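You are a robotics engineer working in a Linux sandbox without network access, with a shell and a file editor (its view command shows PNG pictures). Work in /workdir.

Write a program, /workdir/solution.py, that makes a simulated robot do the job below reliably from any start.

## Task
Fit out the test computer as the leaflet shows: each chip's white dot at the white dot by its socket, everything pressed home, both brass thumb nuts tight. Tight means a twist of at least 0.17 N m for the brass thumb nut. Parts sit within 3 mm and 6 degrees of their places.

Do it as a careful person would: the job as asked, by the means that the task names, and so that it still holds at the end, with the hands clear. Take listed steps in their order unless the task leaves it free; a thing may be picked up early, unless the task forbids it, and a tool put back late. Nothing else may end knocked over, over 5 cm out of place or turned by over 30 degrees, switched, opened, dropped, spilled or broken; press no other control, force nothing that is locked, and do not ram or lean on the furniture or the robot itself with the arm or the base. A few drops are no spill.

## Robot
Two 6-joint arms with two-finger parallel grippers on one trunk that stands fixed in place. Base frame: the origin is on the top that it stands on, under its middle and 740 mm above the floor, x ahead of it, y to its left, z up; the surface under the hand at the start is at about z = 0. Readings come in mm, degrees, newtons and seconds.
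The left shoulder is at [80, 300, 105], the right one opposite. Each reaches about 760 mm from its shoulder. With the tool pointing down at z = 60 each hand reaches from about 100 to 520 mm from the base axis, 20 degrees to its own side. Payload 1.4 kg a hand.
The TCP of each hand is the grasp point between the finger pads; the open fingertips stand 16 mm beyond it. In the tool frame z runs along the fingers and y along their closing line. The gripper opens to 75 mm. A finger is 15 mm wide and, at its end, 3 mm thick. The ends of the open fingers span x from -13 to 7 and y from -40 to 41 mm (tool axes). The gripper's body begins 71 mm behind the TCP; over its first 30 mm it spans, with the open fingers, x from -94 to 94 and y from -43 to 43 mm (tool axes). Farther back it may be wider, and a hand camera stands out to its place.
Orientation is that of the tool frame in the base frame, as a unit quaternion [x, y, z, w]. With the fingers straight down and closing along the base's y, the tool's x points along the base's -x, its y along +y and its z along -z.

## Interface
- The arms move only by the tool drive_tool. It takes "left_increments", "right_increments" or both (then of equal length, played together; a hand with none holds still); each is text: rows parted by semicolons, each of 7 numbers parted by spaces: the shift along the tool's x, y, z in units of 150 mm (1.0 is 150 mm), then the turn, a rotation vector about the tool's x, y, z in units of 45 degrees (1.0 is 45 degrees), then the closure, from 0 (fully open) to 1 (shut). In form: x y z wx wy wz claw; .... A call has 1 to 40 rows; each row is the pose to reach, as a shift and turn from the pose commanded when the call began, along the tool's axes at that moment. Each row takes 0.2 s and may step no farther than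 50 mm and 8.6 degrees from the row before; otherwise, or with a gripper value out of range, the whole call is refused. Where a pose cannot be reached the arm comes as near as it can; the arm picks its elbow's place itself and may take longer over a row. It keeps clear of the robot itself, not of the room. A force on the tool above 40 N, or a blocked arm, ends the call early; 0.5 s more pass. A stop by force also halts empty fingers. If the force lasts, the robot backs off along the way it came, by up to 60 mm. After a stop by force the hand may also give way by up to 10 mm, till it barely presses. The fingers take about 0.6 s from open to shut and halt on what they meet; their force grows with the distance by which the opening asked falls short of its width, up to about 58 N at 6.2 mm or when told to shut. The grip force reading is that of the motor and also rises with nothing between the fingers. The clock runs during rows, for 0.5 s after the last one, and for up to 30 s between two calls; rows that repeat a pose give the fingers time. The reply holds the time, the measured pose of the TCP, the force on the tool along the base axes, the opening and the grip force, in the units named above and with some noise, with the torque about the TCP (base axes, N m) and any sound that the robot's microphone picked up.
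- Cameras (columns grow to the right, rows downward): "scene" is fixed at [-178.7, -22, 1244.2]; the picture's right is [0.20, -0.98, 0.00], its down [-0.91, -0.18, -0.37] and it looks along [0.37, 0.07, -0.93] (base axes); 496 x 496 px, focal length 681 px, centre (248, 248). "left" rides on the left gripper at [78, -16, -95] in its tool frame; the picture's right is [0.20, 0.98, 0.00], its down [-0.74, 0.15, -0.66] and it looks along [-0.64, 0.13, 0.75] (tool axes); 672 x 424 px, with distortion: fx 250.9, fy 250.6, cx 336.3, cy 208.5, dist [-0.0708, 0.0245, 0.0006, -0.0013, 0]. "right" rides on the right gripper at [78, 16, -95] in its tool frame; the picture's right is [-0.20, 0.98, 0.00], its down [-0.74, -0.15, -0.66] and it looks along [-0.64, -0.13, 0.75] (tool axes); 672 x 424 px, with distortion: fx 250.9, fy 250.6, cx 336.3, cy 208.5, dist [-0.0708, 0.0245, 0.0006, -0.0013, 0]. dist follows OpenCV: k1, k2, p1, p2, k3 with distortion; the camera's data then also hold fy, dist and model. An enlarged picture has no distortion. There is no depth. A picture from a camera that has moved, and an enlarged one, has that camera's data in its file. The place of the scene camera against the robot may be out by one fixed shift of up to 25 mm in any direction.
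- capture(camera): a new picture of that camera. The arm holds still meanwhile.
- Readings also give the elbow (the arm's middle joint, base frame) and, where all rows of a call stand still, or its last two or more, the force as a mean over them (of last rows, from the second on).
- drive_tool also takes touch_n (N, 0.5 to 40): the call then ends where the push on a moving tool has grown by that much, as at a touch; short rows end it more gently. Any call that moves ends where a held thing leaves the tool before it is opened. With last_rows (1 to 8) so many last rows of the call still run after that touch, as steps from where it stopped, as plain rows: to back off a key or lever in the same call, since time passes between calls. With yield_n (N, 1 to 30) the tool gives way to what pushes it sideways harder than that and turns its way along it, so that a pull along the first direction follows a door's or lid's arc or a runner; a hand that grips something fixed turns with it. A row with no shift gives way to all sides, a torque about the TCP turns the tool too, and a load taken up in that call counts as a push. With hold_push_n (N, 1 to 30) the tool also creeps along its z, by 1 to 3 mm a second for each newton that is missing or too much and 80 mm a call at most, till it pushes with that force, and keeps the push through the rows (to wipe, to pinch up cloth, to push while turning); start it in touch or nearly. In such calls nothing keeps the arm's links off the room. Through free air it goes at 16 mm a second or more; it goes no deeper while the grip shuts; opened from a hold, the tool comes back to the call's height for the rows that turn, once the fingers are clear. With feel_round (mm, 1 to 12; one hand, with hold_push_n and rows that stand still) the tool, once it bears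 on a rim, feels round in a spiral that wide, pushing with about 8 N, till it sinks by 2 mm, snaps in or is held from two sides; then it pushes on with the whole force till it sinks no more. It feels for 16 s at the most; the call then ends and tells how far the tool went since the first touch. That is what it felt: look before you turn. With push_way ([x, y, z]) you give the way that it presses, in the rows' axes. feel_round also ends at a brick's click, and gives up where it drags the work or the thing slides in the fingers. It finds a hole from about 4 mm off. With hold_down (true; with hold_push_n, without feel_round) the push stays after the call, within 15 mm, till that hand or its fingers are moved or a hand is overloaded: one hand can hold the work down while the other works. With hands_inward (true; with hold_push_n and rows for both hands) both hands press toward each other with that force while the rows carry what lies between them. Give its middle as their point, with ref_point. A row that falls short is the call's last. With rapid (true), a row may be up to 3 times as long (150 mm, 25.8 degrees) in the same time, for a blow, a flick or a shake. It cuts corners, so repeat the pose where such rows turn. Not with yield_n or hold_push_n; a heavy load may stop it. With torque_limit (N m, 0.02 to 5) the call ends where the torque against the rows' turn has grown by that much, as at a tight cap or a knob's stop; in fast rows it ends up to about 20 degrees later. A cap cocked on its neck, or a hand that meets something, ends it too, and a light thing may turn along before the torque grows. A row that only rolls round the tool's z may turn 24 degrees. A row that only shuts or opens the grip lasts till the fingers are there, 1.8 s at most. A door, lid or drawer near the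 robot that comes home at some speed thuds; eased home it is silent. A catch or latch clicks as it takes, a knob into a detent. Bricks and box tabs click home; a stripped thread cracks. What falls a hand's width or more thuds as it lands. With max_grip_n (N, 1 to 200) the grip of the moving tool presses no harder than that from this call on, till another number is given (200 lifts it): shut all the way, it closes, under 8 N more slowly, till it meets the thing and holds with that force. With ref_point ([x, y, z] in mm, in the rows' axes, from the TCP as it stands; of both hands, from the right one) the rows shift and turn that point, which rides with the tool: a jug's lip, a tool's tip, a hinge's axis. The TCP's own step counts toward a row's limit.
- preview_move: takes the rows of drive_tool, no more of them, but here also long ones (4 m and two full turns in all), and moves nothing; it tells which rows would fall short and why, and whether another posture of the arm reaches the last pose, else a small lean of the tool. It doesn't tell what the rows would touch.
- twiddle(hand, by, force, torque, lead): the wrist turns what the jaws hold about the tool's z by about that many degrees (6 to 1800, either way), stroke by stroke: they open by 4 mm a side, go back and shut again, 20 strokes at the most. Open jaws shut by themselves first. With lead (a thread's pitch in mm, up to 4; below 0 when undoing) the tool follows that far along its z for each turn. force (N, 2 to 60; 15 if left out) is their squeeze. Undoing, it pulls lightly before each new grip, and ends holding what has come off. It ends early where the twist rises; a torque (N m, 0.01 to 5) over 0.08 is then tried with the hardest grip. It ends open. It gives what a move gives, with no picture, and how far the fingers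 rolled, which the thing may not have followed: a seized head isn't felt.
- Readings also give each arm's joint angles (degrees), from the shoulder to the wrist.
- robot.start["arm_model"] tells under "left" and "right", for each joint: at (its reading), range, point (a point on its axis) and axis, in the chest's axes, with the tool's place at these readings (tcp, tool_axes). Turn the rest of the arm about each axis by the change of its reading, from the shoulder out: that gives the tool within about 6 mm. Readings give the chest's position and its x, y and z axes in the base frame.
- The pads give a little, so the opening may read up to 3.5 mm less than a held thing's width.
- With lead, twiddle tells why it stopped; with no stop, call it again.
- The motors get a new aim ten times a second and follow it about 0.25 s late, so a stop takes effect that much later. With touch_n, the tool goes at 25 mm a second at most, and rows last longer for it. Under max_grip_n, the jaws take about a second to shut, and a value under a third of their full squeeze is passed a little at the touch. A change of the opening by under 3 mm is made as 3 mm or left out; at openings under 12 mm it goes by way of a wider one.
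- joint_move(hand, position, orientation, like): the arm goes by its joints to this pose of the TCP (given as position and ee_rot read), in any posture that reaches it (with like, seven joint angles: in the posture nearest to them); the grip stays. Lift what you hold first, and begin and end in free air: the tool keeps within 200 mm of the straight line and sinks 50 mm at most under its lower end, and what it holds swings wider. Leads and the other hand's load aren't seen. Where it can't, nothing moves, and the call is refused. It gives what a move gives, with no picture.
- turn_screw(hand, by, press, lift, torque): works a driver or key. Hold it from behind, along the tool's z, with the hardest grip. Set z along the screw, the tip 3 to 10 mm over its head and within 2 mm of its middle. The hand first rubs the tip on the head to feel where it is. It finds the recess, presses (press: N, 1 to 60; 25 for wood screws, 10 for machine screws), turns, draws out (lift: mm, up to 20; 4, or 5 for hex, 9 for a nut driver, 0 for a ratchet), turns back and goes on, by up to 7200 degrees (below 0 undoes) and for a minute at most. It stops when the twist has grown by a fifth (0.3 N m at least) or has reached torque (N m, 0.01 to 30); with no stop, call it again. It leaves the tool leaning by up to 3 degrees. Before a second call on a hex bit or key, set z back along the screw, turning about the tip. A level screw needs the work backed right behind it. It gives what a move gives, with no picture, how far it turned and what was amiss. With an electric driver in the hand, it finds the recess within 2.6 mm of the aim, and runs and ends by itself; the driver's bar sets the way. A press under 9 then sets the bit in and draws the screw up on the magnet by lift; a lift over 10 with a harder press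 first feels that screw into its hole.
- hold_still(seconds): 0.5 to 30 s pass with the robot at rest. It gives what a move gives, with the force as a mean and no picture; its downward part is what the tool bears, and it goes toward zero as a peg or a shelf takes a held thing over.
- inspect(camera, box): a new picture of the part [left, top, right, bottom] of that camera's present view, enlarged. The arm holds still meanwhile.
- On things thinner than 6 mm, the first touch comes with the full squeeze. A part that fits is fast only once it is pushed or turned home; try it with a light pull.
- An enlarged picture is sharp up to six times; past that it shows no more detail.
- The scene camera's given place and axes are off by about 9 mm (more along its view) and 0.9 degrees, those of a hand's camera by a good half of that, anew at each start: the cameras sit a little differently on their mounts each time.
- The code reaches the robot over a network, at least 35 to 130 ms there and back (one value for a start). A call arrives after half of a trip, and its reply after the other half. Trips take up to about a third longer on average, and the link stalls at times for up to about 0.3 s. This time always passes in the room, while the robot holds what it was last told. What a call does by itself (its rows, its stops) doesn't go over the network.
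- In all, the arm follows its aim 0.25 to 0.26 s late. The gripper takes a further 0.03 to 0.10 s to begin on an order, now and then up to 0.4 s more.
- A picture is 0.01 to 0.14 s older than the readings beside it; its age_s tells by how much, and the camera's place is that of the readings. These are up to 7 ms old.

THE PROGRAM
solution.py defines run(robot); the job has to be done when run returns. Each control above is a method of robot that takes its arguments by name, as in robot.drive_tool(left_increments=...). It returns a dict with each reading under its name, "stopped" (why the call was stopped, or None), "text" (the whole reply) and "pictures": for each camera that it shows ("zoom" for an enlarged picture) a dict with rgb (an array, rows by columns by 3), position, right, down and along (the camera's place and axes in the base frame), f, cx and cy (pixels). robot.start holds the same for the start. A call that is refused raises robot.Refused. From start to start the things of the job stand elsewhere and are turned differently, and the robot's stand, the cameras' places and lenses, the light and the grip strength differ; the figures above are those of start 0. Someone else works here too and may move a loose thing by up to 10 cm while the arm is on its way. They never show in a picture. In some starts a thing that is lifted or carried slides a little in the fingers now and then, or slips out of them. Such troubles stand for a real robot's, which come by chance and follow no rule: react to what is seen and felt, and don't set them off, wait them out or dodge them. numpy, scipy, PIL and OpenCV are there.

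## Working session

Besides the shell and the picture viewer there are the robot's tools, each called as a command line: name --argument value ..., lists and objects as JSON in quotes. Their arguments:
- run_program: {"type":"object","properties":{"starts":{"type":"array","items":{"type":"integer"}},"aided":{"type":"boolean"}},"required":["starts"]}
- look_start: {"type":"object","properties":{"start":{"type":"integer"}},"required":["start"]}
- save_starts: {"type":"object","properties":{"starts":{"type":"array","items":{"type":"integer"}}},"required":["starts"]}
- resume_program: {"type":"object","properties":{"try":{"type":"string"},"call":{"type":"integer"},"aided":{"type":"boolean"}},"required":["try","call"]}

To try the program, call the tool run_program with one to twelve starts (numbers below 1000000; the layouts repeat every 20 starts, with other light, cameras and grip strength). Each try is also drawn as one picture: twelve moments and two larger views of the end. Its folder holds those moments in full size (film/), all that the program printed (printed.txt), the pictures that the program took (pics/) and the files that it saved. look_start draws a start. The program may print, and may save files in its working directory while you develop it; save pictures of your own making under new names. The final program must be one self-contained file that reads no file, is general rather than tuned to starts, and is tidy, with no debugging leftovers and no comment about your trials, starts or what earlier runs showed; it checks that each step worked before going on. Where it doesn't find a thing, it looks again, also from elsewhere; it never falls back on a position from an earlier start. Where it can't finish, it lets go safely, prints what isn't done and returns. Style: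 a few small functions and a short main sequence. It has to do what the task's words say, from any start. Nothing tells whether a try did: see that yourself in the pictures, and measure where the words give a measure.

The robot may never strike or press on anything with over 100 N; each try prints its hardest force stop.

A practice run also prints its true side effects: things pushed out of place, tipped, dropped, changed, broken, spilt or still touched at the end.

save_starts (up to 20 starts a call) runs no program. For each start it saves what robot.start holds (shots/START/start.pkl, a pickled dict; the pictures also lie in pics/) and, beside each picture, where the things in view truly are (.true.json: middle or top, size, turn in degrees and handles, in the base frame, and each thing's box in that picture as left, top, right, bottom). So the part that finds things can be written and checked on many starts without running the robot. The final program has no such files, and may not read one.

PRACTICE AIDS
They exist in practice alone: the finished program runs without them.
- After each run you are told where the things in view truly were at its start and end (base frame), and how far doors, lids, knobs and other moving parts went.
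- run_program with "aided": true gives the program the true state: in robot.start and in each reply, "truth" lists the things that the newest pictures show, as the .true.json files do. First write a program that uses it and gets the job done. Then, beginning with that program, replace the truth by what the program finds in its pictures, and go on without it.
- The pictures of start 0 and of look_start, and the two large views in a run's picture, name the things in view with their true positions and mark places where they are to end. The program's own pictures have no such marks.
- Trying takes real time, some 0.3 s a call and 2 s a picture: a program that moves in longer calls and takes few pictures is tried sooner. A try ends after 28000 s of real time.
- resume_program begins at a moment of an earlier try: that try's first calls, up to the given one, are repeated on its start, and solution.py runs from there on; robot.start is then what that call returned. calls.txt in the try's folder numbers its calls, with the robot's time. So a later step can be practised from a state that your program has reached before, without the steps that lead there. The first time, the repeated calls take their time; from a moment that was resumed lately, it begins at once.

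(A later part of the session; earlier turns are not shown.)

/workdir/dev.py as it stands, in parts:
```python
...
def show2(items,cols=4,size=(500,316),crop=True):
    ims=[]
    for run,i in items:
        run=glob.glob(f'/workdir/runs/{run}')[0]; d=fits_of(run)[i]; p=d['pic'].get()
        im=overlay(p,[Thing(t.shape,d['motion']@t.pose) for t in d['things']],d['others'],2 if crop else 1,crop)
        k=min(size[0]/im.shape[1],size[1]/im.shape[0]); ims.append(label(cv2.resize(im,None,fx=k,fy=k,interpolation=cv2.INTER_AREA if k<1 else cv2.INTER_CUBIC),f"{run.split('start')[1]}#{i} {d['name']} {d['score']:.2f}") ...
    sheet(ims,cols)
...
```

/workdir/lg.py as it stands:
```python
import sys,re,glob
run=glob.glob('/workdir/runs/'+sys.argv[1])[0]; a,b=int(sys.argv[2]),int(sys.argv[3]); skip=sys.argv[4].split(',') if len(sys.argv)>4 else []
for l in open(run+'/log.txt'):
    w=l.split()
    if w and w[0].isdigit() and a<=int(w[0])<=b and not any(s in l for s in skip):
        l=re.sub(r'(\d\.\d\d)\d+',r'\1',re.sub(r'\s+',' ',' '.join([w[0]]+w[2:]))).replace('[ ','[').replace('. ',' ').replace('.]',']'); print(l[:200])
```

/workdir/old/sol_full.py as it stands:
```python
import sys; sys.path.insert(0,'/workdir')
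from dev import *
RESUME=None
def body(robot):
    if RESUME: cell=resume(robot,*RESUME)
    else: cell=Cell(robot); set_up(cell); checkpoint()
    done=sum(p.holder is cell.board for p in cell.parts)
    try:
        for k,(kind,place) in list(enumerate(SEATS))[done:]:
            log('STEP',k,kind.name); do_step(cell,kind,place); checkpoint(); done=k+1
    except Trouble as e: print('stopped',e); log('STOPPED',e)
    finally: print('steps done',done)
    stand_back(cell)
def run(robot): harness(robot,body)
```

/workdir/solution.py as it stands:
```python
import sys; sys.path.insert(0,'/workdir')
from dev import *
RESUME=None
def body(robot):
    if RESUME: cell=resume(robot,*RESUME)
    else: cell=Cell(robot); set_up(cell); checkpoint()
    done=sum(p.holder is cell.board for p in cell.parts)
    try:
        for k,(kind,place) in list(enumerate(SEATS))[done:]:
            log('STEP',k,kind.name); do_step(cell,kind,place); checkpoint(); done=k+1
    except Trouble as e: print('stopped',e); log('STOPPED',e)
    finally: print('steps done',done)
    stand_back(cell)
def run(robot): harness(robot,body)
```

```bash
cd /workdir; python lg.py 055_start0 344 372 | grep see_held; python - <<'E'
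from dev import *
show2([('055_start0',i) for i in (211,215,217,220,229,232)],3,(640,480))
E
```

```text
344 fit#211 see_held fuse 0.91 n=142 [0.2 0 0.1 0.1 0 0.1] 0.0s
344 fit#212 see_held fuse 0.92 n=144 [0.2 0 0.2 0.1 0 0.1] 0.1s
348 fit#214 see_held fuse 0.65 n=88 [0.1 -0.1 0 0.1 -0.1 -0.2] 0.1s
348 fit#215 see_held fuse 0.91 n=90 [0.8 -0.2 0.4 -0.1 -3.6 -0.1] 0.1s
351 fit#217 see_held fuse 0.94 n=103 [0.1 0.2 0.1 0.3 -0 0.2] 0.0s
351 fit#218 see_held fuse 0.94 n=103 [0 0.1 0.3 0.3 -0.1 0.2] 0.0s
353 fit#220 see_held fuse 0.92 n=123 [-0 0.2 -0 0.5 0.1 -0 ] 0.0s
353 fit#221 see_held fuse 0.92 n=123 [-0.1 0.2 -0.3 0.5 0.9 -0.5] 0.0s
358 fit#223 see_held fuse 0.81 n=128 [0.4 -0 0.2 -0.7 -0.1 -0.1] 0.0s
358 fit#224 see_held fuse 0.85 n=118 [0.7 0.5 -0.3 0.6 -0.2 0.5] 0.5s
363 fit#226 see_held fuse 0.93 n=143 [0.3 0.3 0.3 0.3 0 0.1] 0.0s
363 fit#227 see_held fuse 0.92 n=143 [0.1 0.3 0.6 0.3 0.2 -0 ] 0.0s
365 fit#229 see_held fuse 0.91 n=141 [0.4 0.3 0.3 0.5 0 0.2] 0.0s
365 fit#230 see_held fuse 0.90 n=140 [0.4 0.3 0.3 0.5 0 0.1] 0.0s
369 fit#232 see_held fuse 0.85 n=141 [0.2 0.2 0.1 0.1 -0.1 0.3] 0.0s
369 fit#233 see_held fuse 0.86 n=136 [0.3 0.2 -0 0.1 -0.1 0.3] 0.3s
372 fit#235 see_held fuse 0.86 n=138 [0.1 0.2 -0 0.4 -0.1 0.4] 0.0s
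372 fit#236 see_held fuse 0.87 n=136 [0.2 0.3 -0.1 0.4 -0.2 0.4] 0.4s
```

View /workdir/v/a.png

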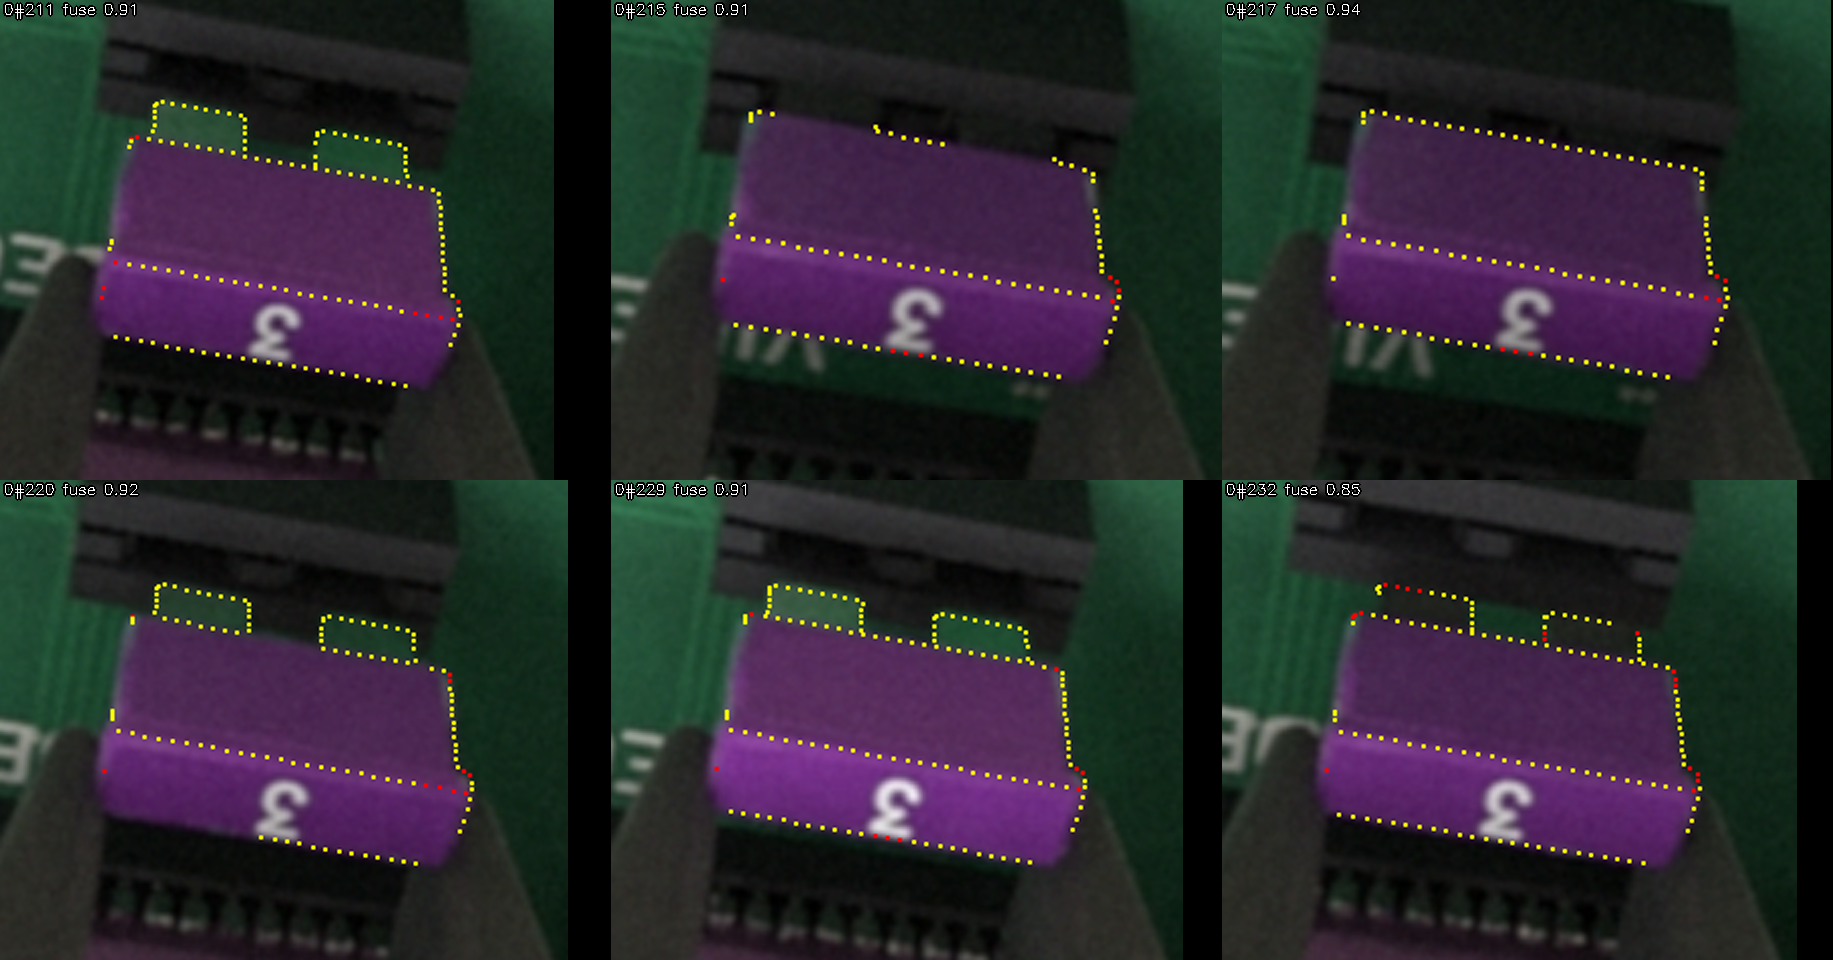

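```bash
cd /workdir; cat src/c_vision.py; ls runs/055_start0/pics | head -8
```

```text
# ---------------------------------------------------------------- seeing

DARK = 20.0


class Picture:
    """A picture without distortion, with the pose of its camera (x right, y down, z along the view)."""

    def __init__(self, data, tint=1.0):
        self.rgb, self.f = data["rgb"], data["f"]
        self.centre = np.array([data["cx"], data["cy"]]) - 0.5
        self.size = np.array(self.rgb.shape[1::-1])
        self.pose = pose(data["position"])
        self.pose[:3, :3] = Rotation.from_matrix(np.array([data["right"], data["down"], data["along"]]).T).as_matrix()
        self.given = self.pose
        self.log = np.log(cv2.GaussianBlur((self.rgb / tint).astype(np.float32), (0, 0), 0.8) + DARK)

    def pixels(self, points):
        local = carry(inv(self.pose), points)
        return self.f * local[..., :2] / np.maximum(local[..., 2:], 1) + self.centre

    def rays(self, pixels):
        return np.c_[(pixels - self.centre) / self.f, np.ones(len(pixels))] @ self.pose[:3, :3].T

    def holds(self, pixels, margin=3):
        return np.all((pixels > margin) & (pixels < self.size - margin), axis=-1)

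    def sample(self, pixels):
        return cv2.remap(self.log, pixels.astype(np.float32), None, cv2.INTER_LINEAR, borderMode=cv2.BORDER_REPLICATE)

    def frame(self, points):
        """A box of the picture's own proportions round these points, which shows up to 4.5 pixels a millimetre."""
        pixels = np.clip(self.pixels(points), 0, self.size)
        least = max(self.f / norm(np.mean(points, 0) - self.pose[:3, 3]) / 4.5, 1 / 6)
        span = self.size * min(max(*(np.ptp(pixels, axis=0) + 16) / self.size, least), 1)
        corner = np.clip((pixels.min(0) + pixels.max(0) - span) / 2, 0, self.size - span)
        return [int(value) for value in (*corner, *(corner + span))]


def cast(picture, pixels, things):
    """Depth, expected colour and shine, and number of the thing that shows at each pixel (-1 for the table)."""
    rays, eye = picture.rays(pixels), picture.pose[:3, 3]
    depth, paint, seen = np.full(len(rays), 1e4), np.tile(np.array(TABLE, float), (len(rays), 1)), np.full(len(rays), -1)
    for number, thing in enumerate(things):
        shape, local, origin = thing.shape, rays @ thing.pose[:3, :3], carry(inv(thing.pose), eye)
        middles, radii = shape.bounds.mean(1) - origin, norm(np.ptp(shape.bounds, axis=1), axis=1) / 2
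        near = (middles @ local.T) ** 2 >= np.outer((middles ** 2).sum(1) - radii ** 2, (local ** 2).sum(1))
        for index in np.flatnonzero(near.any(1)):
            rows, planes = np.flatnonzero(near[index]), shape.planes[index]
            slope = local[rows] @ planes[:, :3].T + 1e-12
            reach = -(planes[:, :3] @ origin + planes[:, 3]) / slope
            enter = np.where(slope < 0, reach, -np.inf)
            first, face = enter.max(1), enter.argmax(1)
            hit = (first > 0) & (first < np.where(slope > 0, reach, np.inf).min(1)) & (first < depth[rows])
            depth[rows[hit]], seen[rows[hit]], paint[rows[hit]] = first[hit], number, shape.paints[index]
            paint[rows[hit], :3] *= 0.55 + 0.45 * np.clip(planes[face[hit], :3] @ thing.pose[2, :3], 0, 1)[:, None]
    return depth, paint, seen


@dataclass
class Edges:
    """Edge points that ought to show: place, direction, the log colours on their two sides, whether they shine,
    and their worth, which is greater where few others run the same way."""
    points: np.ndarray
    tangents: np.ndarray
    before: np.ndarray
    after: np.ndarray
    shiny: np.ndarray
    source: np.ndarray
    worth: np.ndarray


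def across(picture, points, tangents):
    pixels = picture.pixels(points)
    along = picture.pixels(points + 0.1 * tangents) - pixels
    return pixels, along[:, ::-1] * [1, -1] / (norm(along, axis=1, keepdims=True) + 1e-9)


def visible_edges(picture, things, others, most=500):
    points, tangents, source = [], [], []
    for number, thing in enumerate(things):
        shape, eye = thing.shape, carry(inv(thing.pose), picture.pose[:3, 3])
        placed = carry(thing.pose, shape.points)
        rows = np.flatnonzero(((shape.faces @ np.r_[eye, 1]).max(1) > 0) & picture.holds(picture.pixels(placed), 6))
        points.append(placed[rows])
        tangents.append(shape.tangents[rows] @ thing.pose[:3, :3].T)
        source.append(np.c_[np.full(len(rows), number), rows])
    keep = slice(None, None, sum(map(len, points)) // (3 * most) + 1)
    points, tangents, source = (np.concatenate(part)[keep] for part in (points, tangents, source))
    pixels, normals = across(picture, points, tangents)
    depth, paint, _ = cast(picture, np.concatenate([pixels + k * normals for k in (-2.5, -0.3, 0.3, 2.5)]), things + others)
    depth, colour, shiny = depth.reshape(4, -1), np.log(paint[:, :3] + DARK).reshape(4, -1, 3), paint[:, 3].reshape(4, -1).any(0)
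    own = carry(inv(picture.pose), points)[:, 2]
    clean = (norm(colour[0] - colour[1], axis=1) < 0.25) & (norm(colour[2] - colour[3], axis=1) < 0.25)
    stands_out = norm(colour[2] - colour[1], axis=1) > np.where(shiny, 0.1, 0.4)
    shown = (depth[1:3].min(0) > own * (1 - 2 / picture.f) - 0.3) & clean & stands_out
    worth = ((normals[shown] @ normals[shown].T) ** 8).sum(1) ** -0.5
    return Edges(points[shown], tangents[shown], colour[1, shown], colour[2, shown], shiny[shown], source[shown],
                 worth * len(worth) / max(worth.sum(), 1e-9))


def hue(log_colour):
    return log_colour - log_colour.mean(-1, keepdims=True)


def edge_evidence(picture, edges, points, tangents, reach):
    """For each edge point: how well each step across it, out to reach pixels, looks like that edge."""
    pixels, normals = across(picture, points, tangents)
    strip = picture.sample(pixels[:, None] + normals[:, None] * np.arange(-reach - 3, reach + 4)[:, None])
    step = (edges.after - edges.before).astype(np.float32)
    step = hue(step) + (step - hue(step)) / (1 + (norm(hue(step), axis=1, keepdims=True) / 0.6) ** 4)
    size, plain, hues = norm(step, axis=1, keepdims=True), np.exp(strip), hue(strip)
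    slope, jump = (np.where(edges.shiny[:, None], norm(change, axis=2), np.einsum("nsc,nc->ns", change, step / size))
                   for change in (plain[:, 3:-1] - plain[:, 1:-3], strip[:, 5:-1] - strip[:, 1:-5]))
    wrong = (((hues[:, :-6] - hue(edges.before)[:, None]) ** 2).sum(2) + ((hues[:, 6:] - hue(edges.after)[:, None]) ** 2).sum(2))
    left, middle, right = slope[:, :-2], slope[:, 1:-1], slope[:, 2:]
    peak = (middle > left) & (middle >= right) & (middle > 0)
    offset = np.arange(-reach, reach + 1) + (left - right) / np.minimum(2 * (left - 2 * middle + right), -1e-6)
    strength = np.clip(jump / np.clip(0.5 * size, 0.25, 0.5), 0, 1) ** 2 * np.exp(-wrong / 0.3) * peak
    return pixels, normals, np.where(peak, offset, 0), strength


def best_shift(picture, edges, reach):
    """The shift in the picture, within reach pixels, at which the most edges are met."""
    _, normals, _, strength = edge_evidence(picture, edges, edges.points, edges.tangents, int(1.5 * reach) + 2)
    strength = cv2.dilate(strength.astype(np.float32), np.ones((1, 3 + 2 * (reach // 12)), np.uint8))
    steps = np.linspace(-reach, reach, min(2 * reach + 1, 25))
    shifts = np.array(list(itertools.product(steps, steps)))
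    columns = np.rint(normals @ shifts.T).astype(int) + strength.shape[1] // 2
    votes = edges.worth @ np.take_along_axis(strength, columns, 1) * (1 - 0.1 * norm(shifts, axis=1) / reach)
    return shifts[votes.argmax()]


@dataclass
class Fit:
    """A motion, the share of the edges that are then met, their number, and the motion's inverse covariance."""
    motion: np.ndarray
    score: float = 0.0
    count: int = 0
    weight: np.ndarray = None


def refine(picture, things, others, doubt, frame, step):
    """One descent of fit, from this step on."""
    prior, reach = np.diag(1 / doubt ** 2), 40
    for stage, span in enumerate((40, 12, 16, 10, 7, 5, 4, 3, 3, 2, 2)):
        if stage and span > reach:
            continue
        motion = frame @ pose(step[:3], step[3:]) @ inv(frame)
        if stage in (0, 1, 7):
            edges, base = visible_edges(picture, [Thing(t.shape, motion @ t.pose) for t in things], others), inv(motion)
            if len(edges.points) < 12:
                return Fit(np.eye(4))
        points, tangents = carry(motion @ base, edges.points), edges.tangents @ (motion @ base)[:3, :3].T
        normals, local = across(picture, points, tangents)[1], carry(inv(picture.pose), points)
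        pull = np.c_[normals, -(normals * local[:, :2]).sum(1) / local[:, 2]] * picture.f / local[:, 2:]
        pull = pull @ picture.pose[:3, :3].T @ frame[:3, :3]
        slopes = np.c_[pull, np.radians(np.cross(carry(inv(frame), points) - step[:3], pull))]
        if stage == 0:
            reach = int(np.clip(2.5 * np.percentile(norm(slopes * doubt, axis=1), 80), 4, 40))
        if stage < 2:
            span = min(span, reach)
            offset, strength = normals @ best_shift(picture, edges, span), np.ones(len(points))
        else:
            _, _, offset, strength = edge_evidence(picture, edges, points, tangents, span)
            choice = (strength * np.exp(-0.5 * (offset / (0.7 * span)) ** 2)).argmax(1)[:, None]
            offset, strength = (np.take_along_axis(a, choice, 1)[:, 0] for a in (offset, strength))
        change = np.zeros(6)
        for _ in range(4):
            miss = offset - slopes @ change
            trust = edges.worth * strength / (1 + (miss / (0.3 * span)) ** 2) ** (1 if span > 3 else 2) * min(1, 60 / len(miss)) / (0.25 * span) ** 2
            weight = slopes.T @ (slopes * trust[:, None])
            change = np.linalg.solve(weight + prior, slopes.T @ (offset * trust) - prior @ step)
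        step = step + change
    score = np.mean(edges.worth * (strength > 0.2) * (abs(miss) < 1.4)) - 0.002 * step @ prior @ step
    return Fit(frame @ pose(step[:3], step[3:]) @ inv(frame), score, len(miss), weight)


def fit(picture, things, others, doubt, frame=None, tries=1, enough=0.75):
    """The motion that lays things, as one body, over the picture; others may hide them or show behind them.

    doubt holds how far they may be off, in mm and degrees along the axes of frame (the first one's pose).
    """
    frame, doubt, best = things[0].pose if frame is None else frame, np.array(doubt, float), Fit(np.eye(4))
    for kick in np.random.default_rng(0).normal(size=(tries, 6)) * (np.arange(tries) > 0)[:, None]:
        best = max(best, refine(picture, things, others, doubt, frame, kick * doubt), key=lambda found: found.score)
        if best.score > enough:
            break
    return best


def likeness(log_colours, paint, spread=0.25):
    """From 0 to 1: how well these colours can be that paint, in light or shade."""
    difference = log_colours - np.log(np.array(paint[:3], np.float32) + DARK)
    return np.exp(-0.5 * ((hue(difference) ** 2).sum(-1) / spread ** 2 + (difference.mean(-1) / (0.7 + paint[3])) ** 2))


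def right_colour(picture, part, others):
    """Whether the top of a part's body shows, and looks more like its own paint than like that of a similar part."""
    low, high = part.shape.bounds[0]
    spots = low + (high - low) * np.random.default_rng(0).uniform((0.1, 0.1, 0.7), (0.9, 0.9, 1), (150, 3))
    pixels = picture.pixels(carry(part.pose, spots))
    shown = (cast(picture, pixels, [part] + others)[2] == 0) & picture.holds(pixels)
    if shown.mean() < 0.6:
        return False
    similar = [part.kind] + [kind for family in (CHIPS, CARDS) if part.kind in family for kind in family]
    paints = np.log(np.array([kind.shape.paints[0, :3] for kind in similar]) + DARK)
    misses = norm(hue(np.median(picture.sample(pixels[None, shown])[0], axis=0) - paints), axis=1)
    return misses[0] < misses.min() + 0.04


def spot(picture, shape, around, span, step, turn=90):
    """Likely places of a shape, best first, within span and turn of a pose: where a patch of the size
    and colour of its first solid stands out from what lies on its four sides."""
    (low, high), grid = shape.bounds[0], np.arange(-span, span, step)
    size = np.rint((high - low)[:2] / step / 2).astype(int) * 2 + 1
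    rim = max(size.min() // 8 * 2 + 1, 3)
    lattice = np.stack([*np.meshgrid(grid, grid), np.full((len(grid),) * 2, min(high[2] + 5, shape.bounds[..., 2].max()))], -1)
    pixels = picture.pixels(carry(around, lattice))
    colours = picture.sample(pixels)
    like = likeness(colours, shape.paints[0])
    like = np.where(picture.holds(pixels, 1), like / (like + 3 * likeness(colours, TABLE, 0.07) + 0.3), 0.3).astype(np.float32)
    yaws, scores = np.arange(-turn, turn, np.clip(240 / size.max(), 4, 20)), []
    for yaw in yaws:
        swivel = cv2.getRotationMatrix2D((span / step,) * 2, yaw, 1)
        turned, sides = cv2.warpAffine(like, swivel, like.shape), []
        for axis, patch in ((1, (rim, size[1])), (0, (size[0], rim))):
            beside, reach = cv2.blur(turned, patch), (size[1 - axis] + rim) // 2 + 1
            sides += [np.roll(beside, k, axis) for k in (-reach, reach)]
        score = cv2.blur(turned, size) - 0.3 * np.max(sides, 0) - 0.7 * np.mean(sides, 0)
        scores.append(cv2.warpAffine(score, swivel, like.shape, flags=cv2.WARP_INVERSE_MAP | cv2.INTER_LINEAR))
    best = np.max(scores, 0)
    while best.max() > 0:
        peak = np.unravel_index(best.argmax(), best.shape)
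        yaw = yaws[np.argmax([score[peak] for score in scores])]
        yield best[peak], around @ flat(*lattice[peak][:2], 0, yaw) @ flat(*-(low + high)[:2] / 2)
        best[norm(lattice - lattice[peak], axis=2) < 0.7 * step * np.sqrt(size.prod())] = 0
000_left.json
000_left.png
000_right.json
000_right.png
000_scene.json
000_scene.png
005_zoom.json
005_zoom.png
```

```bash
cd /workdir; ls; wc -l src/*.py; cat res.sh; cat ed.py; cat core.py
```

```text
BF.pkl
FY.pkl
__pycache__
ba.py
ba_board.py
ba_finger.py
boards.pkl
cal6.pkl
chk.py
core.py
dev.py
diag.py
e1.py
e2.py
e3.py
e4.py
e5.py
ed.py
f1.txt
f2.txt
feas.py
kin.py
lab.py
lg.py
mont.py
montage.py
o1.py
old
pics
res.sh
runs
shots
solution.py
src
start0
summ.py
t1.py
t10.py
t11.py
t12.py
t13.py
t14.py
t15.py
t16.py
t17.py
t18.py
t19.py
t2.py
t20.py
t21.py
t22.py
t23.py
t24.py
t25.py
t26.py
t27.py
t28.py
t29.py
t3.py
t30.py
t31.py
t32.py
t33.py
t34.py
t35.py
t36.py
t37.py
t38.py
t39.py
t4.py
t40.py
t41.py
t42.py
t43.py
t44.py
t45.py
t46.py
t5.py
t6.py
t7.py
t8.py
t9.py
truths.py
v
x_views.py
  118 src/a_geom.py
  141 src/b_models.py
  239 src/c_vision.py
  186 src/d_arm.py
  133 src/e_plan.py
  167 src/f_cell.py
  216 src/g_survey.py
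  216 src/h_handle.py
  190 src/i_seat.py
  145 src/j_main.py
 1751 total
#!/bin/bash
# res.sh RUN CALL [LAST_STEP]
sed "s/^RESUME=None/RESUME=('$1',$2)/; s/\[done:\]/[done:${3:-}]/" old/sol_full.py > solution.py
def sub(f,*pairs):
    s=open('/workdir/src/'+f).read()
    for a,b in zip(pairs[::2],pairs[1::2]):
        assert a in s,(f,a)
        s=s.replace(a,b)
    open('/workdir/src/'+f,'w').write(s)
def swap(f,start,end,new):
    s=open('/workdir/src/'+f).read(); a=s.index(start); b=s.index(end,a) if end else len(s)
    open('/workdir/src/'+f,'w').write(s[:a]+new+s[b:])
import glob,os,sys
exec(compile(''.join(open(f).read() for f in sorted(glob.glob('/workdir/src/[a-z]_*.py'))),'/workdir/all.py','exec'))
import pickle,json,time
np.set_printoptions(precision=2,suppress=True,linewidth=200)
def loadpic(f):
    p=json.load(open(f[:-4]+'.json')); p['rgb']=cv2.imread(f)[...,::-1].copy(); return mkpic(p)
def mkpic(p):
    p=dict(p)
    if 'dist' in p:
        K=np.array([[p['f'],0,p['cx']-.5],[0,p['fy'],p['cy']-.5],[0,0,1]]);K2=K.copy();K2[1,1]=p['f']
        p['rgb']=cv2.undistort(p['rgb'],K,np.array(p['dist']),None,K2)
    return Picture(p)
def overlay(pic,things,others=[],s=1,crop=False,im=None):
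    if im is None: im=cv2.resize(pic.rgb[...,::-1],None,fx=s,fy=s,interpolation=cv2.INTER_CUBIC)
    e=visible_edges(pic,things,others,1500)
    if len(e.points):
        px,n,off,st=edge_evidence(pic,e,e.points,e.tangents,1)
        for (u,v),g in zip(px,st.max(1)):
            u,v=int((u+.5)*s),int((v+.5)*s); im[v:v+1+(s>1),u:u+1+(s>1)]=(0,255,255) if g>0.2 else (0,0,255)
        if crop:
            a=np.maximum((px.min(0)-25)*s,0).astype(int);b=((px.max(0)+25)*s).astype(int); im=im[a[1]:b[1],a[0]:b[0]]
    return im
def sheet(ims,cols,f='/workdir/v/a.png',size=None):
    if size: ims=[cv2.resize(i,None,fx=min(size[0]/i.shape[1],size[1]/i.shape[0]),fy=min(size[0]/i.shape[1],size[1]/i.shape[0]),interpolation=cv2.INTER_AREA) for i in ims]
    H=max(i.shape[0] for i in ims);W=max(i.shape[1] for i in ims)
    M=np.zeros((-(-len(ims)//cols)*H,cols*W,3),np.uint8)
    for k,i in enumerate(ims):
        r,c=divmod(k,cols); M[r*H:r*H+i.shape[0],c*W:c*W+i.shape[1]]=i
    cv2.imwrite(f,M)
def label(im,t):
    im=np.ascontiguousarray(im); cv2.putText(im,t,(3,14),0,0.5,(0,0,0),3); cv2.putText(im,t,(3,14),0,0.5,(255,255,255),1); return im
def out(*a): print(*a,file=open('log.txt','a'))
```

```bash
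cd /workdir; cat src/h_handle.py
```

```text
# ---------------------------------------------------------------- picking and carrying

@functools.cache
def grips(kind, by_ends):
    """Tool poses, in the part's frame, that take it from above by its sides or by its ends; and a cost for each."""
    tools, costs = [], []
    spots = [kind.middle] if by_ends else [(offset, kind.middle[1]) for offset in kind.offsets]
    tilts, bites = (0, -10, 10, 15, -20, 20, 24, 27, -30, 30, -38, -46), (kind.bite, (kind.bite + kind.height) / 2)
    for turn, tilt, (x, y), bite in itertools.product((0, 180), tilts, spots, bites):
        tool = flat(0, 0, 0, turn + 90 * by_ends) @ pose(turn=(0, 180 + tilt, 0))
        pad, tips = carry(tool, (1 - 6 * np.clip(tilt / 25, -1, 1), 0, 16)), carry(tool, [(7, 0, 16), (-5, 0, 16)])
        tools.append(flat(x - pad[0], y - pad[1], bite - tips[:, 2].min()) @ tool)
        costs.append(abs(tilt) / 10 + abs(x) / 8 + 6 * (bite > kind.bite))
    return np.array(tools), np.array(costs)


def lean(in_fuse):
    """The angle from a fuse's axis to the tool's, about their closing line."""
    return np.degrees(np.arctan2(in_fuse[..., 0, 2], -in_fuse[..., 2, 2]))


def upright(in_fuse, tilt):
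    """The tool's pose in a fuse's frame once the fuse has been swung till that angle is this tilt."""
    return FUSE_HEAD @ pose(turn=(0, lean(in_fuse) - tilt, 0)) @ inv(FUSE_HEAD) @ in_fuse


def hurdle(arm, tools, relief, opening):
    """For each row of tool poses: a cost for nearing things or the arm's limits; infinite where one of them can't be taken."""
    joints = arm.inverse(tools)
    slack = arm.slack(joints).min(1)
    cost = np.where(slack > 2, 8 / np.maximum(slack, 2) + np.maximum(60 - joints[:, 0, 2], 0) / 10, np.inf)
    for column in joints.transpose(1, 0, 2):
        rows = np.flatnonzero(np.isfinite(cost))
        if len(rows):
            depth = intrusion(arm, column[rows], relief, opening)
            cost[rows] += np.where(depth > 3, np.inf, 2 * depth) + np.maximum(15 - elbow_room(arm, column[rows], opening), 0) / 8
    return cost


@dataclass
class Move:
    """A part's pose, as turned to suit the grip, and the pose to which that arm can carry it; the tool's pose on each."""
    cost: float
    arm: Arm
    part: Part
    width: float
    start: np.ndarray
    grip: np.ndarray
    goal: np.ndarray
    hold: np.ndarray


def descent(arm, tools):
    return np.stack([lifted(arm, tools, height) for height in (0, 12, 24)], -3)


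def takings(arm, relief, part, skew):
    """Tool poses that take a part with the pads at this skew to its sides, its width between them, and the cost of each
    with the part either way round. The pads turn it till its sides or its ends lie against them."""
    by_ends, middle = skew > 45, flat(*part.kind.middle)
    takes = middle @ flat(0, 0, 0, skew - 90 * by_ends) @ inv(middle) @ grips(part.kind, by_ends)[0]
    width = abs(flat(0, 0, 0, skew)[:2, 1]) @ (part.kind.length, part.kind.width)
    costs = np.array([hurdle(arm, descent(arm, part.pose @ flat(0, 0, 0, turn) @ takes), relief, width + 10) for turn in part.kind.turns])
    return takes, width, costs + (3 * by_ends + abs(skew - 90 * by_ends) / 5 if width < OPENING - 15 else np.inf)


def plan(cell, arm, relief, part, goal, kind=None, skew=0):
    """The best way for this arm to carry a part to a goal: a seat for that kind, else a place on the table."""
    (takes, width, taking), (puts, costs) = takings(arm, relief, part, skew), grips(part.kind, skew > 45)
    way = [flat(0, 0, height) for height in ((0, kind.depth + 3, kind.depth + 14) if kind else (0, 12, 24))]
    way += [flat(0, 0, kind.depth, -turn) for turn in (50, 100) if kind is NUT]
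    if kind is FUSE and part.kind is LYING_FUSE:
        rows, tilts = np.transpose(list(itertools.product(np.flatnonzero(costs < 6), range(-30, 31, 10))))
        takes, taking, swings = takes[rows], taking[:, rows], abs(lean(inv(LIE) @ takes[rows]) - tilts)
        puts = np.array([upright(inv(LIE) @ take, tilt) for take, tilt in zip(takes, tilts)])
        costs = np.where(swings < 90, swings / 20 + abs(tilts) / 8, np.inf)
    goals = [goal @ flat(0, 0, 0, turn) for turn in (kind or part.kind).turns]
    putting = np.array([hurdle(arm, end @ np.array(way) @ puts[:, None], relief, width + 6) for end in goals])
    total = costs + taking.min(0) + 2 * putting.min(0) + 3 * cell.setbacks * cell.chance.random(len(costs))
    best = total.argmin()
    start = part.pose @ flat(0, 0, 0, part.kind.turns[taking[:, best].argmin()])
    return Move(total[best], arm, part, width, start, takes[best], goals[putting[:, best].argmin()], puts[best])


def cheapest(moves):
    return min(moves, key=lambda move: move.cost)


def free_places(cell, *arms):
    """Places on the table with room round them, those that suit these arms best first."""
    points = carry(cell.board.pose, AREA)
    points = points[(cell.relief().intrusion(points[:, None], 3) < MARGINS[3] + 1) & (points[:, 0] > 100)]
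    stretch = np.max([abs(abs(points[:, 0] + 1j * points[:, 1] - arm.foot) - 340) for arm in arms], 0)
    return points[np.argsort(stretch)]


def relay(cell, part, relief, kind, seat):
    """A move that takes a part to a place on the table from which it can get to its seat, if there is one."""
    lifts = [(takings(arm, relief, part, skew)[2].min(), skew, arm)
             for arm in cell.arms for skew in ((0,) if kind is NUT else (0, -15, 15, -28, 28, -38, 38, 90, 75, 105, 60, 120))]
    for cost, skew, first in sorted(lifts, key=lambda lift: lift[0])[:4]:
        for second in cell.arms if np.isfinite(cost) else []:
            for place in free_places(cell, first, second)[:6]:
                options = [plan(cell, first, relief, part, flat(*place, yaw), None, skew) for yaw in range(0, 360 // len(part.kind.turns), 30)]
                for there in options:
                    if np.isfinite(there.cost):
                        there.cost += plan(cell, second, relief, Part(part.kind, there.goal), seat, kind).cost
                if np.isfinite(cheapest(options).cost):
                    return cheapest(options)


def choose(cell, kind, seat):
    """The move that brings a part of this kind nearer to its seat, and whether it brings it all the way."""
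    parts = [part for part in cell.parts if fitted_as(part) is kind and part.holder is not cell.board]
    reliefs = {part: cell.relief(part) for part in [part for part in parts if within(part, Thing(kind.shape, seat), 2).any()] or parts}
    moves = [plan(cell, arm, relief, part, seat, kind, 90 * (part.kind is FUSE)) for arm in cell.arms for part, relief in reliefs.items()]
    direct = min([move.cost for move in moves], default=np.inf)
    for part, relief in reliefs.items() if direct > 14 and kind not in (MEMORY, *CARDS) else []:
        if (move := relay(cell, part, relief, kind, seat)) and move.cost < direct:
            return move, False
    if direct == np.inf:
        raise Trouble(f"no {kind.name} lies where it can be taken")
    return cheapest(moves), True


def sight(cell, arm, anchor, points, doubt=(2, 2, 2, 0.6, 0.6, 0.6), least=0.45):
    """Looks at these points and learns from the anchor, a thing that stands still, where the tool truly is."""
    if arm.held:
        arm.held.pose = arm.tool @ arm.held.in_hand
        points = [*points, *corners_of(arm.held, 4)]
    picture = arm.look(points)
    body = [anchor] + [part for part in cell.parts if part.holder is anchor is cell.board]
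    found = fit(picture, body, arm.hand(picture) + cell.things(*body), doubt, flat(*np.mean(points, 0)), 8, 0.65 if anchor is cell.board else 0.85)
    if found.score < least:
        raise Lost(anchor)
    arm.drift, picture.pose = inv(found.motion) @ arm.drift, inv(found.motion) @ picture.pose
    return picture


def see_part(cell, arm, part, doubt):
    if part.holder is None:
        return sight(cell, arm, part, corners_of(part, 2.5 * doubt), (doubt, doubt, 2, 0.6, 0.6, doubt), 0.4)
    picture = sight(cell, arm, part.holder, corners_of(part, 15 + 15 * doubt), (doubt, doubt, 2, 0.6, 0.6, doubt / 2))
    play = PLAY[RACK] if part.holder.shape is RACK else (doubt, *PLAY[TRAY][1:])
    found = fit(picture, [part], arm.hand(picture) + cell.things(part), play, tries=6)
    if found.score > 0.35:
        part.pose = found.motion @ part.pose
    elif part.holder.shape is TRAY:
        raise Lost(part)


def between_pads(kind, in_hand):
    """The pose in the hand once the pads have centred and squared the part."""
    axis, squared, centre = in_hand[:3, abs(in_hand[1, :2]).argmax()], np.eye(4), (*kind.middle, kind.bite)
    squared[:3, :3] = Rotation.align_vectors([(0, np.sign(axis[1]), 0)], [axis])[0].as_matrix() @ in_hand[:3, :3]
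    squared[:3, 3] = carry(in_hand, centre) * (1, 0, 1) - carry(squared, centre)
    return squared


def see_held(cell, arm, picture):
    """The pose of the held part by this picture, allowing for a slide in the fingers."""
    part = arm.held
    part.pose = arm.tool @ part.in_hand
    others, pads = arm.hand(picture) + cell.things(part), arm.tool @ flat(0, 0, 12)
    firm = fit(picture, [part], others, (0.3, 0.7, 0.3, 1, 0.3, 1), pads, 4)
    slid = fit(picture, [part], others, (2, 0.7, 2.5, 1, 5, 1), pads, 10, 0.9)
    if slid.score > firm.score + 0.1:
        log("SLID", firm.score, slid.score)
        part.in_hand, firm = inv(arm.tool) @ slid.motion @ part.pose, slid
    part.pose = firm.motion @ part.pose


def pick(cell, move):
    arm, part, grip = move.arm, move.part, move.grip
    part.pose = move.start
    cell.take_up(arm)
    way, relief = descent(arm, part.pose @ grip)[None], cell.relief(part)
    arm.grip(move.width + next((play - 4 for play in (32, 24) if hurdle(arm, way, relief, move.width + play)[0] < 2), 10))
    cell.travel(arm, above(arm, arm.inverse(part.pose @ grip), 60))
    see_part(cell, arm, part, 5)
    arm.drift = cell.shift(part.holder or part, inv(arm.drift)) @ arm.drift
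    way = descent(arm, part.pose @ grip)
    rise = (way[1] - way[0])[:3, 3] / 12
    arm.settle(way[1], tries=1)
    with contextlib.suppress(Lost):
        see_part(cell, arm, part, 1)
    arm.settle(pose(5 * rise) @ part.pose @ grip, within=0.8)
    arm.slide(-5 * rise, 2)
    with contextlib.suppress(Lost):
        see_part(cell, arm, part, 1)
    if norm(gap(arm.tool, part.pose @ grip)[:3]) > 6:
        raise Trouble(f"the fingers do not get round the {part.kind.name}")
    arm.grip(0, 50)
    log("gripped", gap(between_pads(part.kind, inv(arm.tool) @ part.pose), inv(grip)), arm.width)
    if not 0.15 * move.width < arm.width < move.width + 3:
        raise Lost(part)
    arm.held, part.holder, part.in_hand = part, None, between_pads(part.kind, inv(arm.tool) @ part.pose)
    arm.slide(24 * rise)


def let_go(arm):
    part, arm.held = arm.held, None
    part.pose, part.grip, part.in_hand = arm.tool @ part.in_hand, inv(part.in_hand), None
    arm.grip(arm.width + 12)


def put_down(cell, arm, place):
    part = arm.held
    cell.travel(arm, arm.inverse(raised(place, 14) @ inv(part.in_hand)))
    arm.settle(raised(place, 7) @ inv(part.in_hand), tries=1)
    arm.slide((0, 0, -12), 2)
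    let_go(arm)
    part.pose = place
    arm.slide((0, 0, 25))
```

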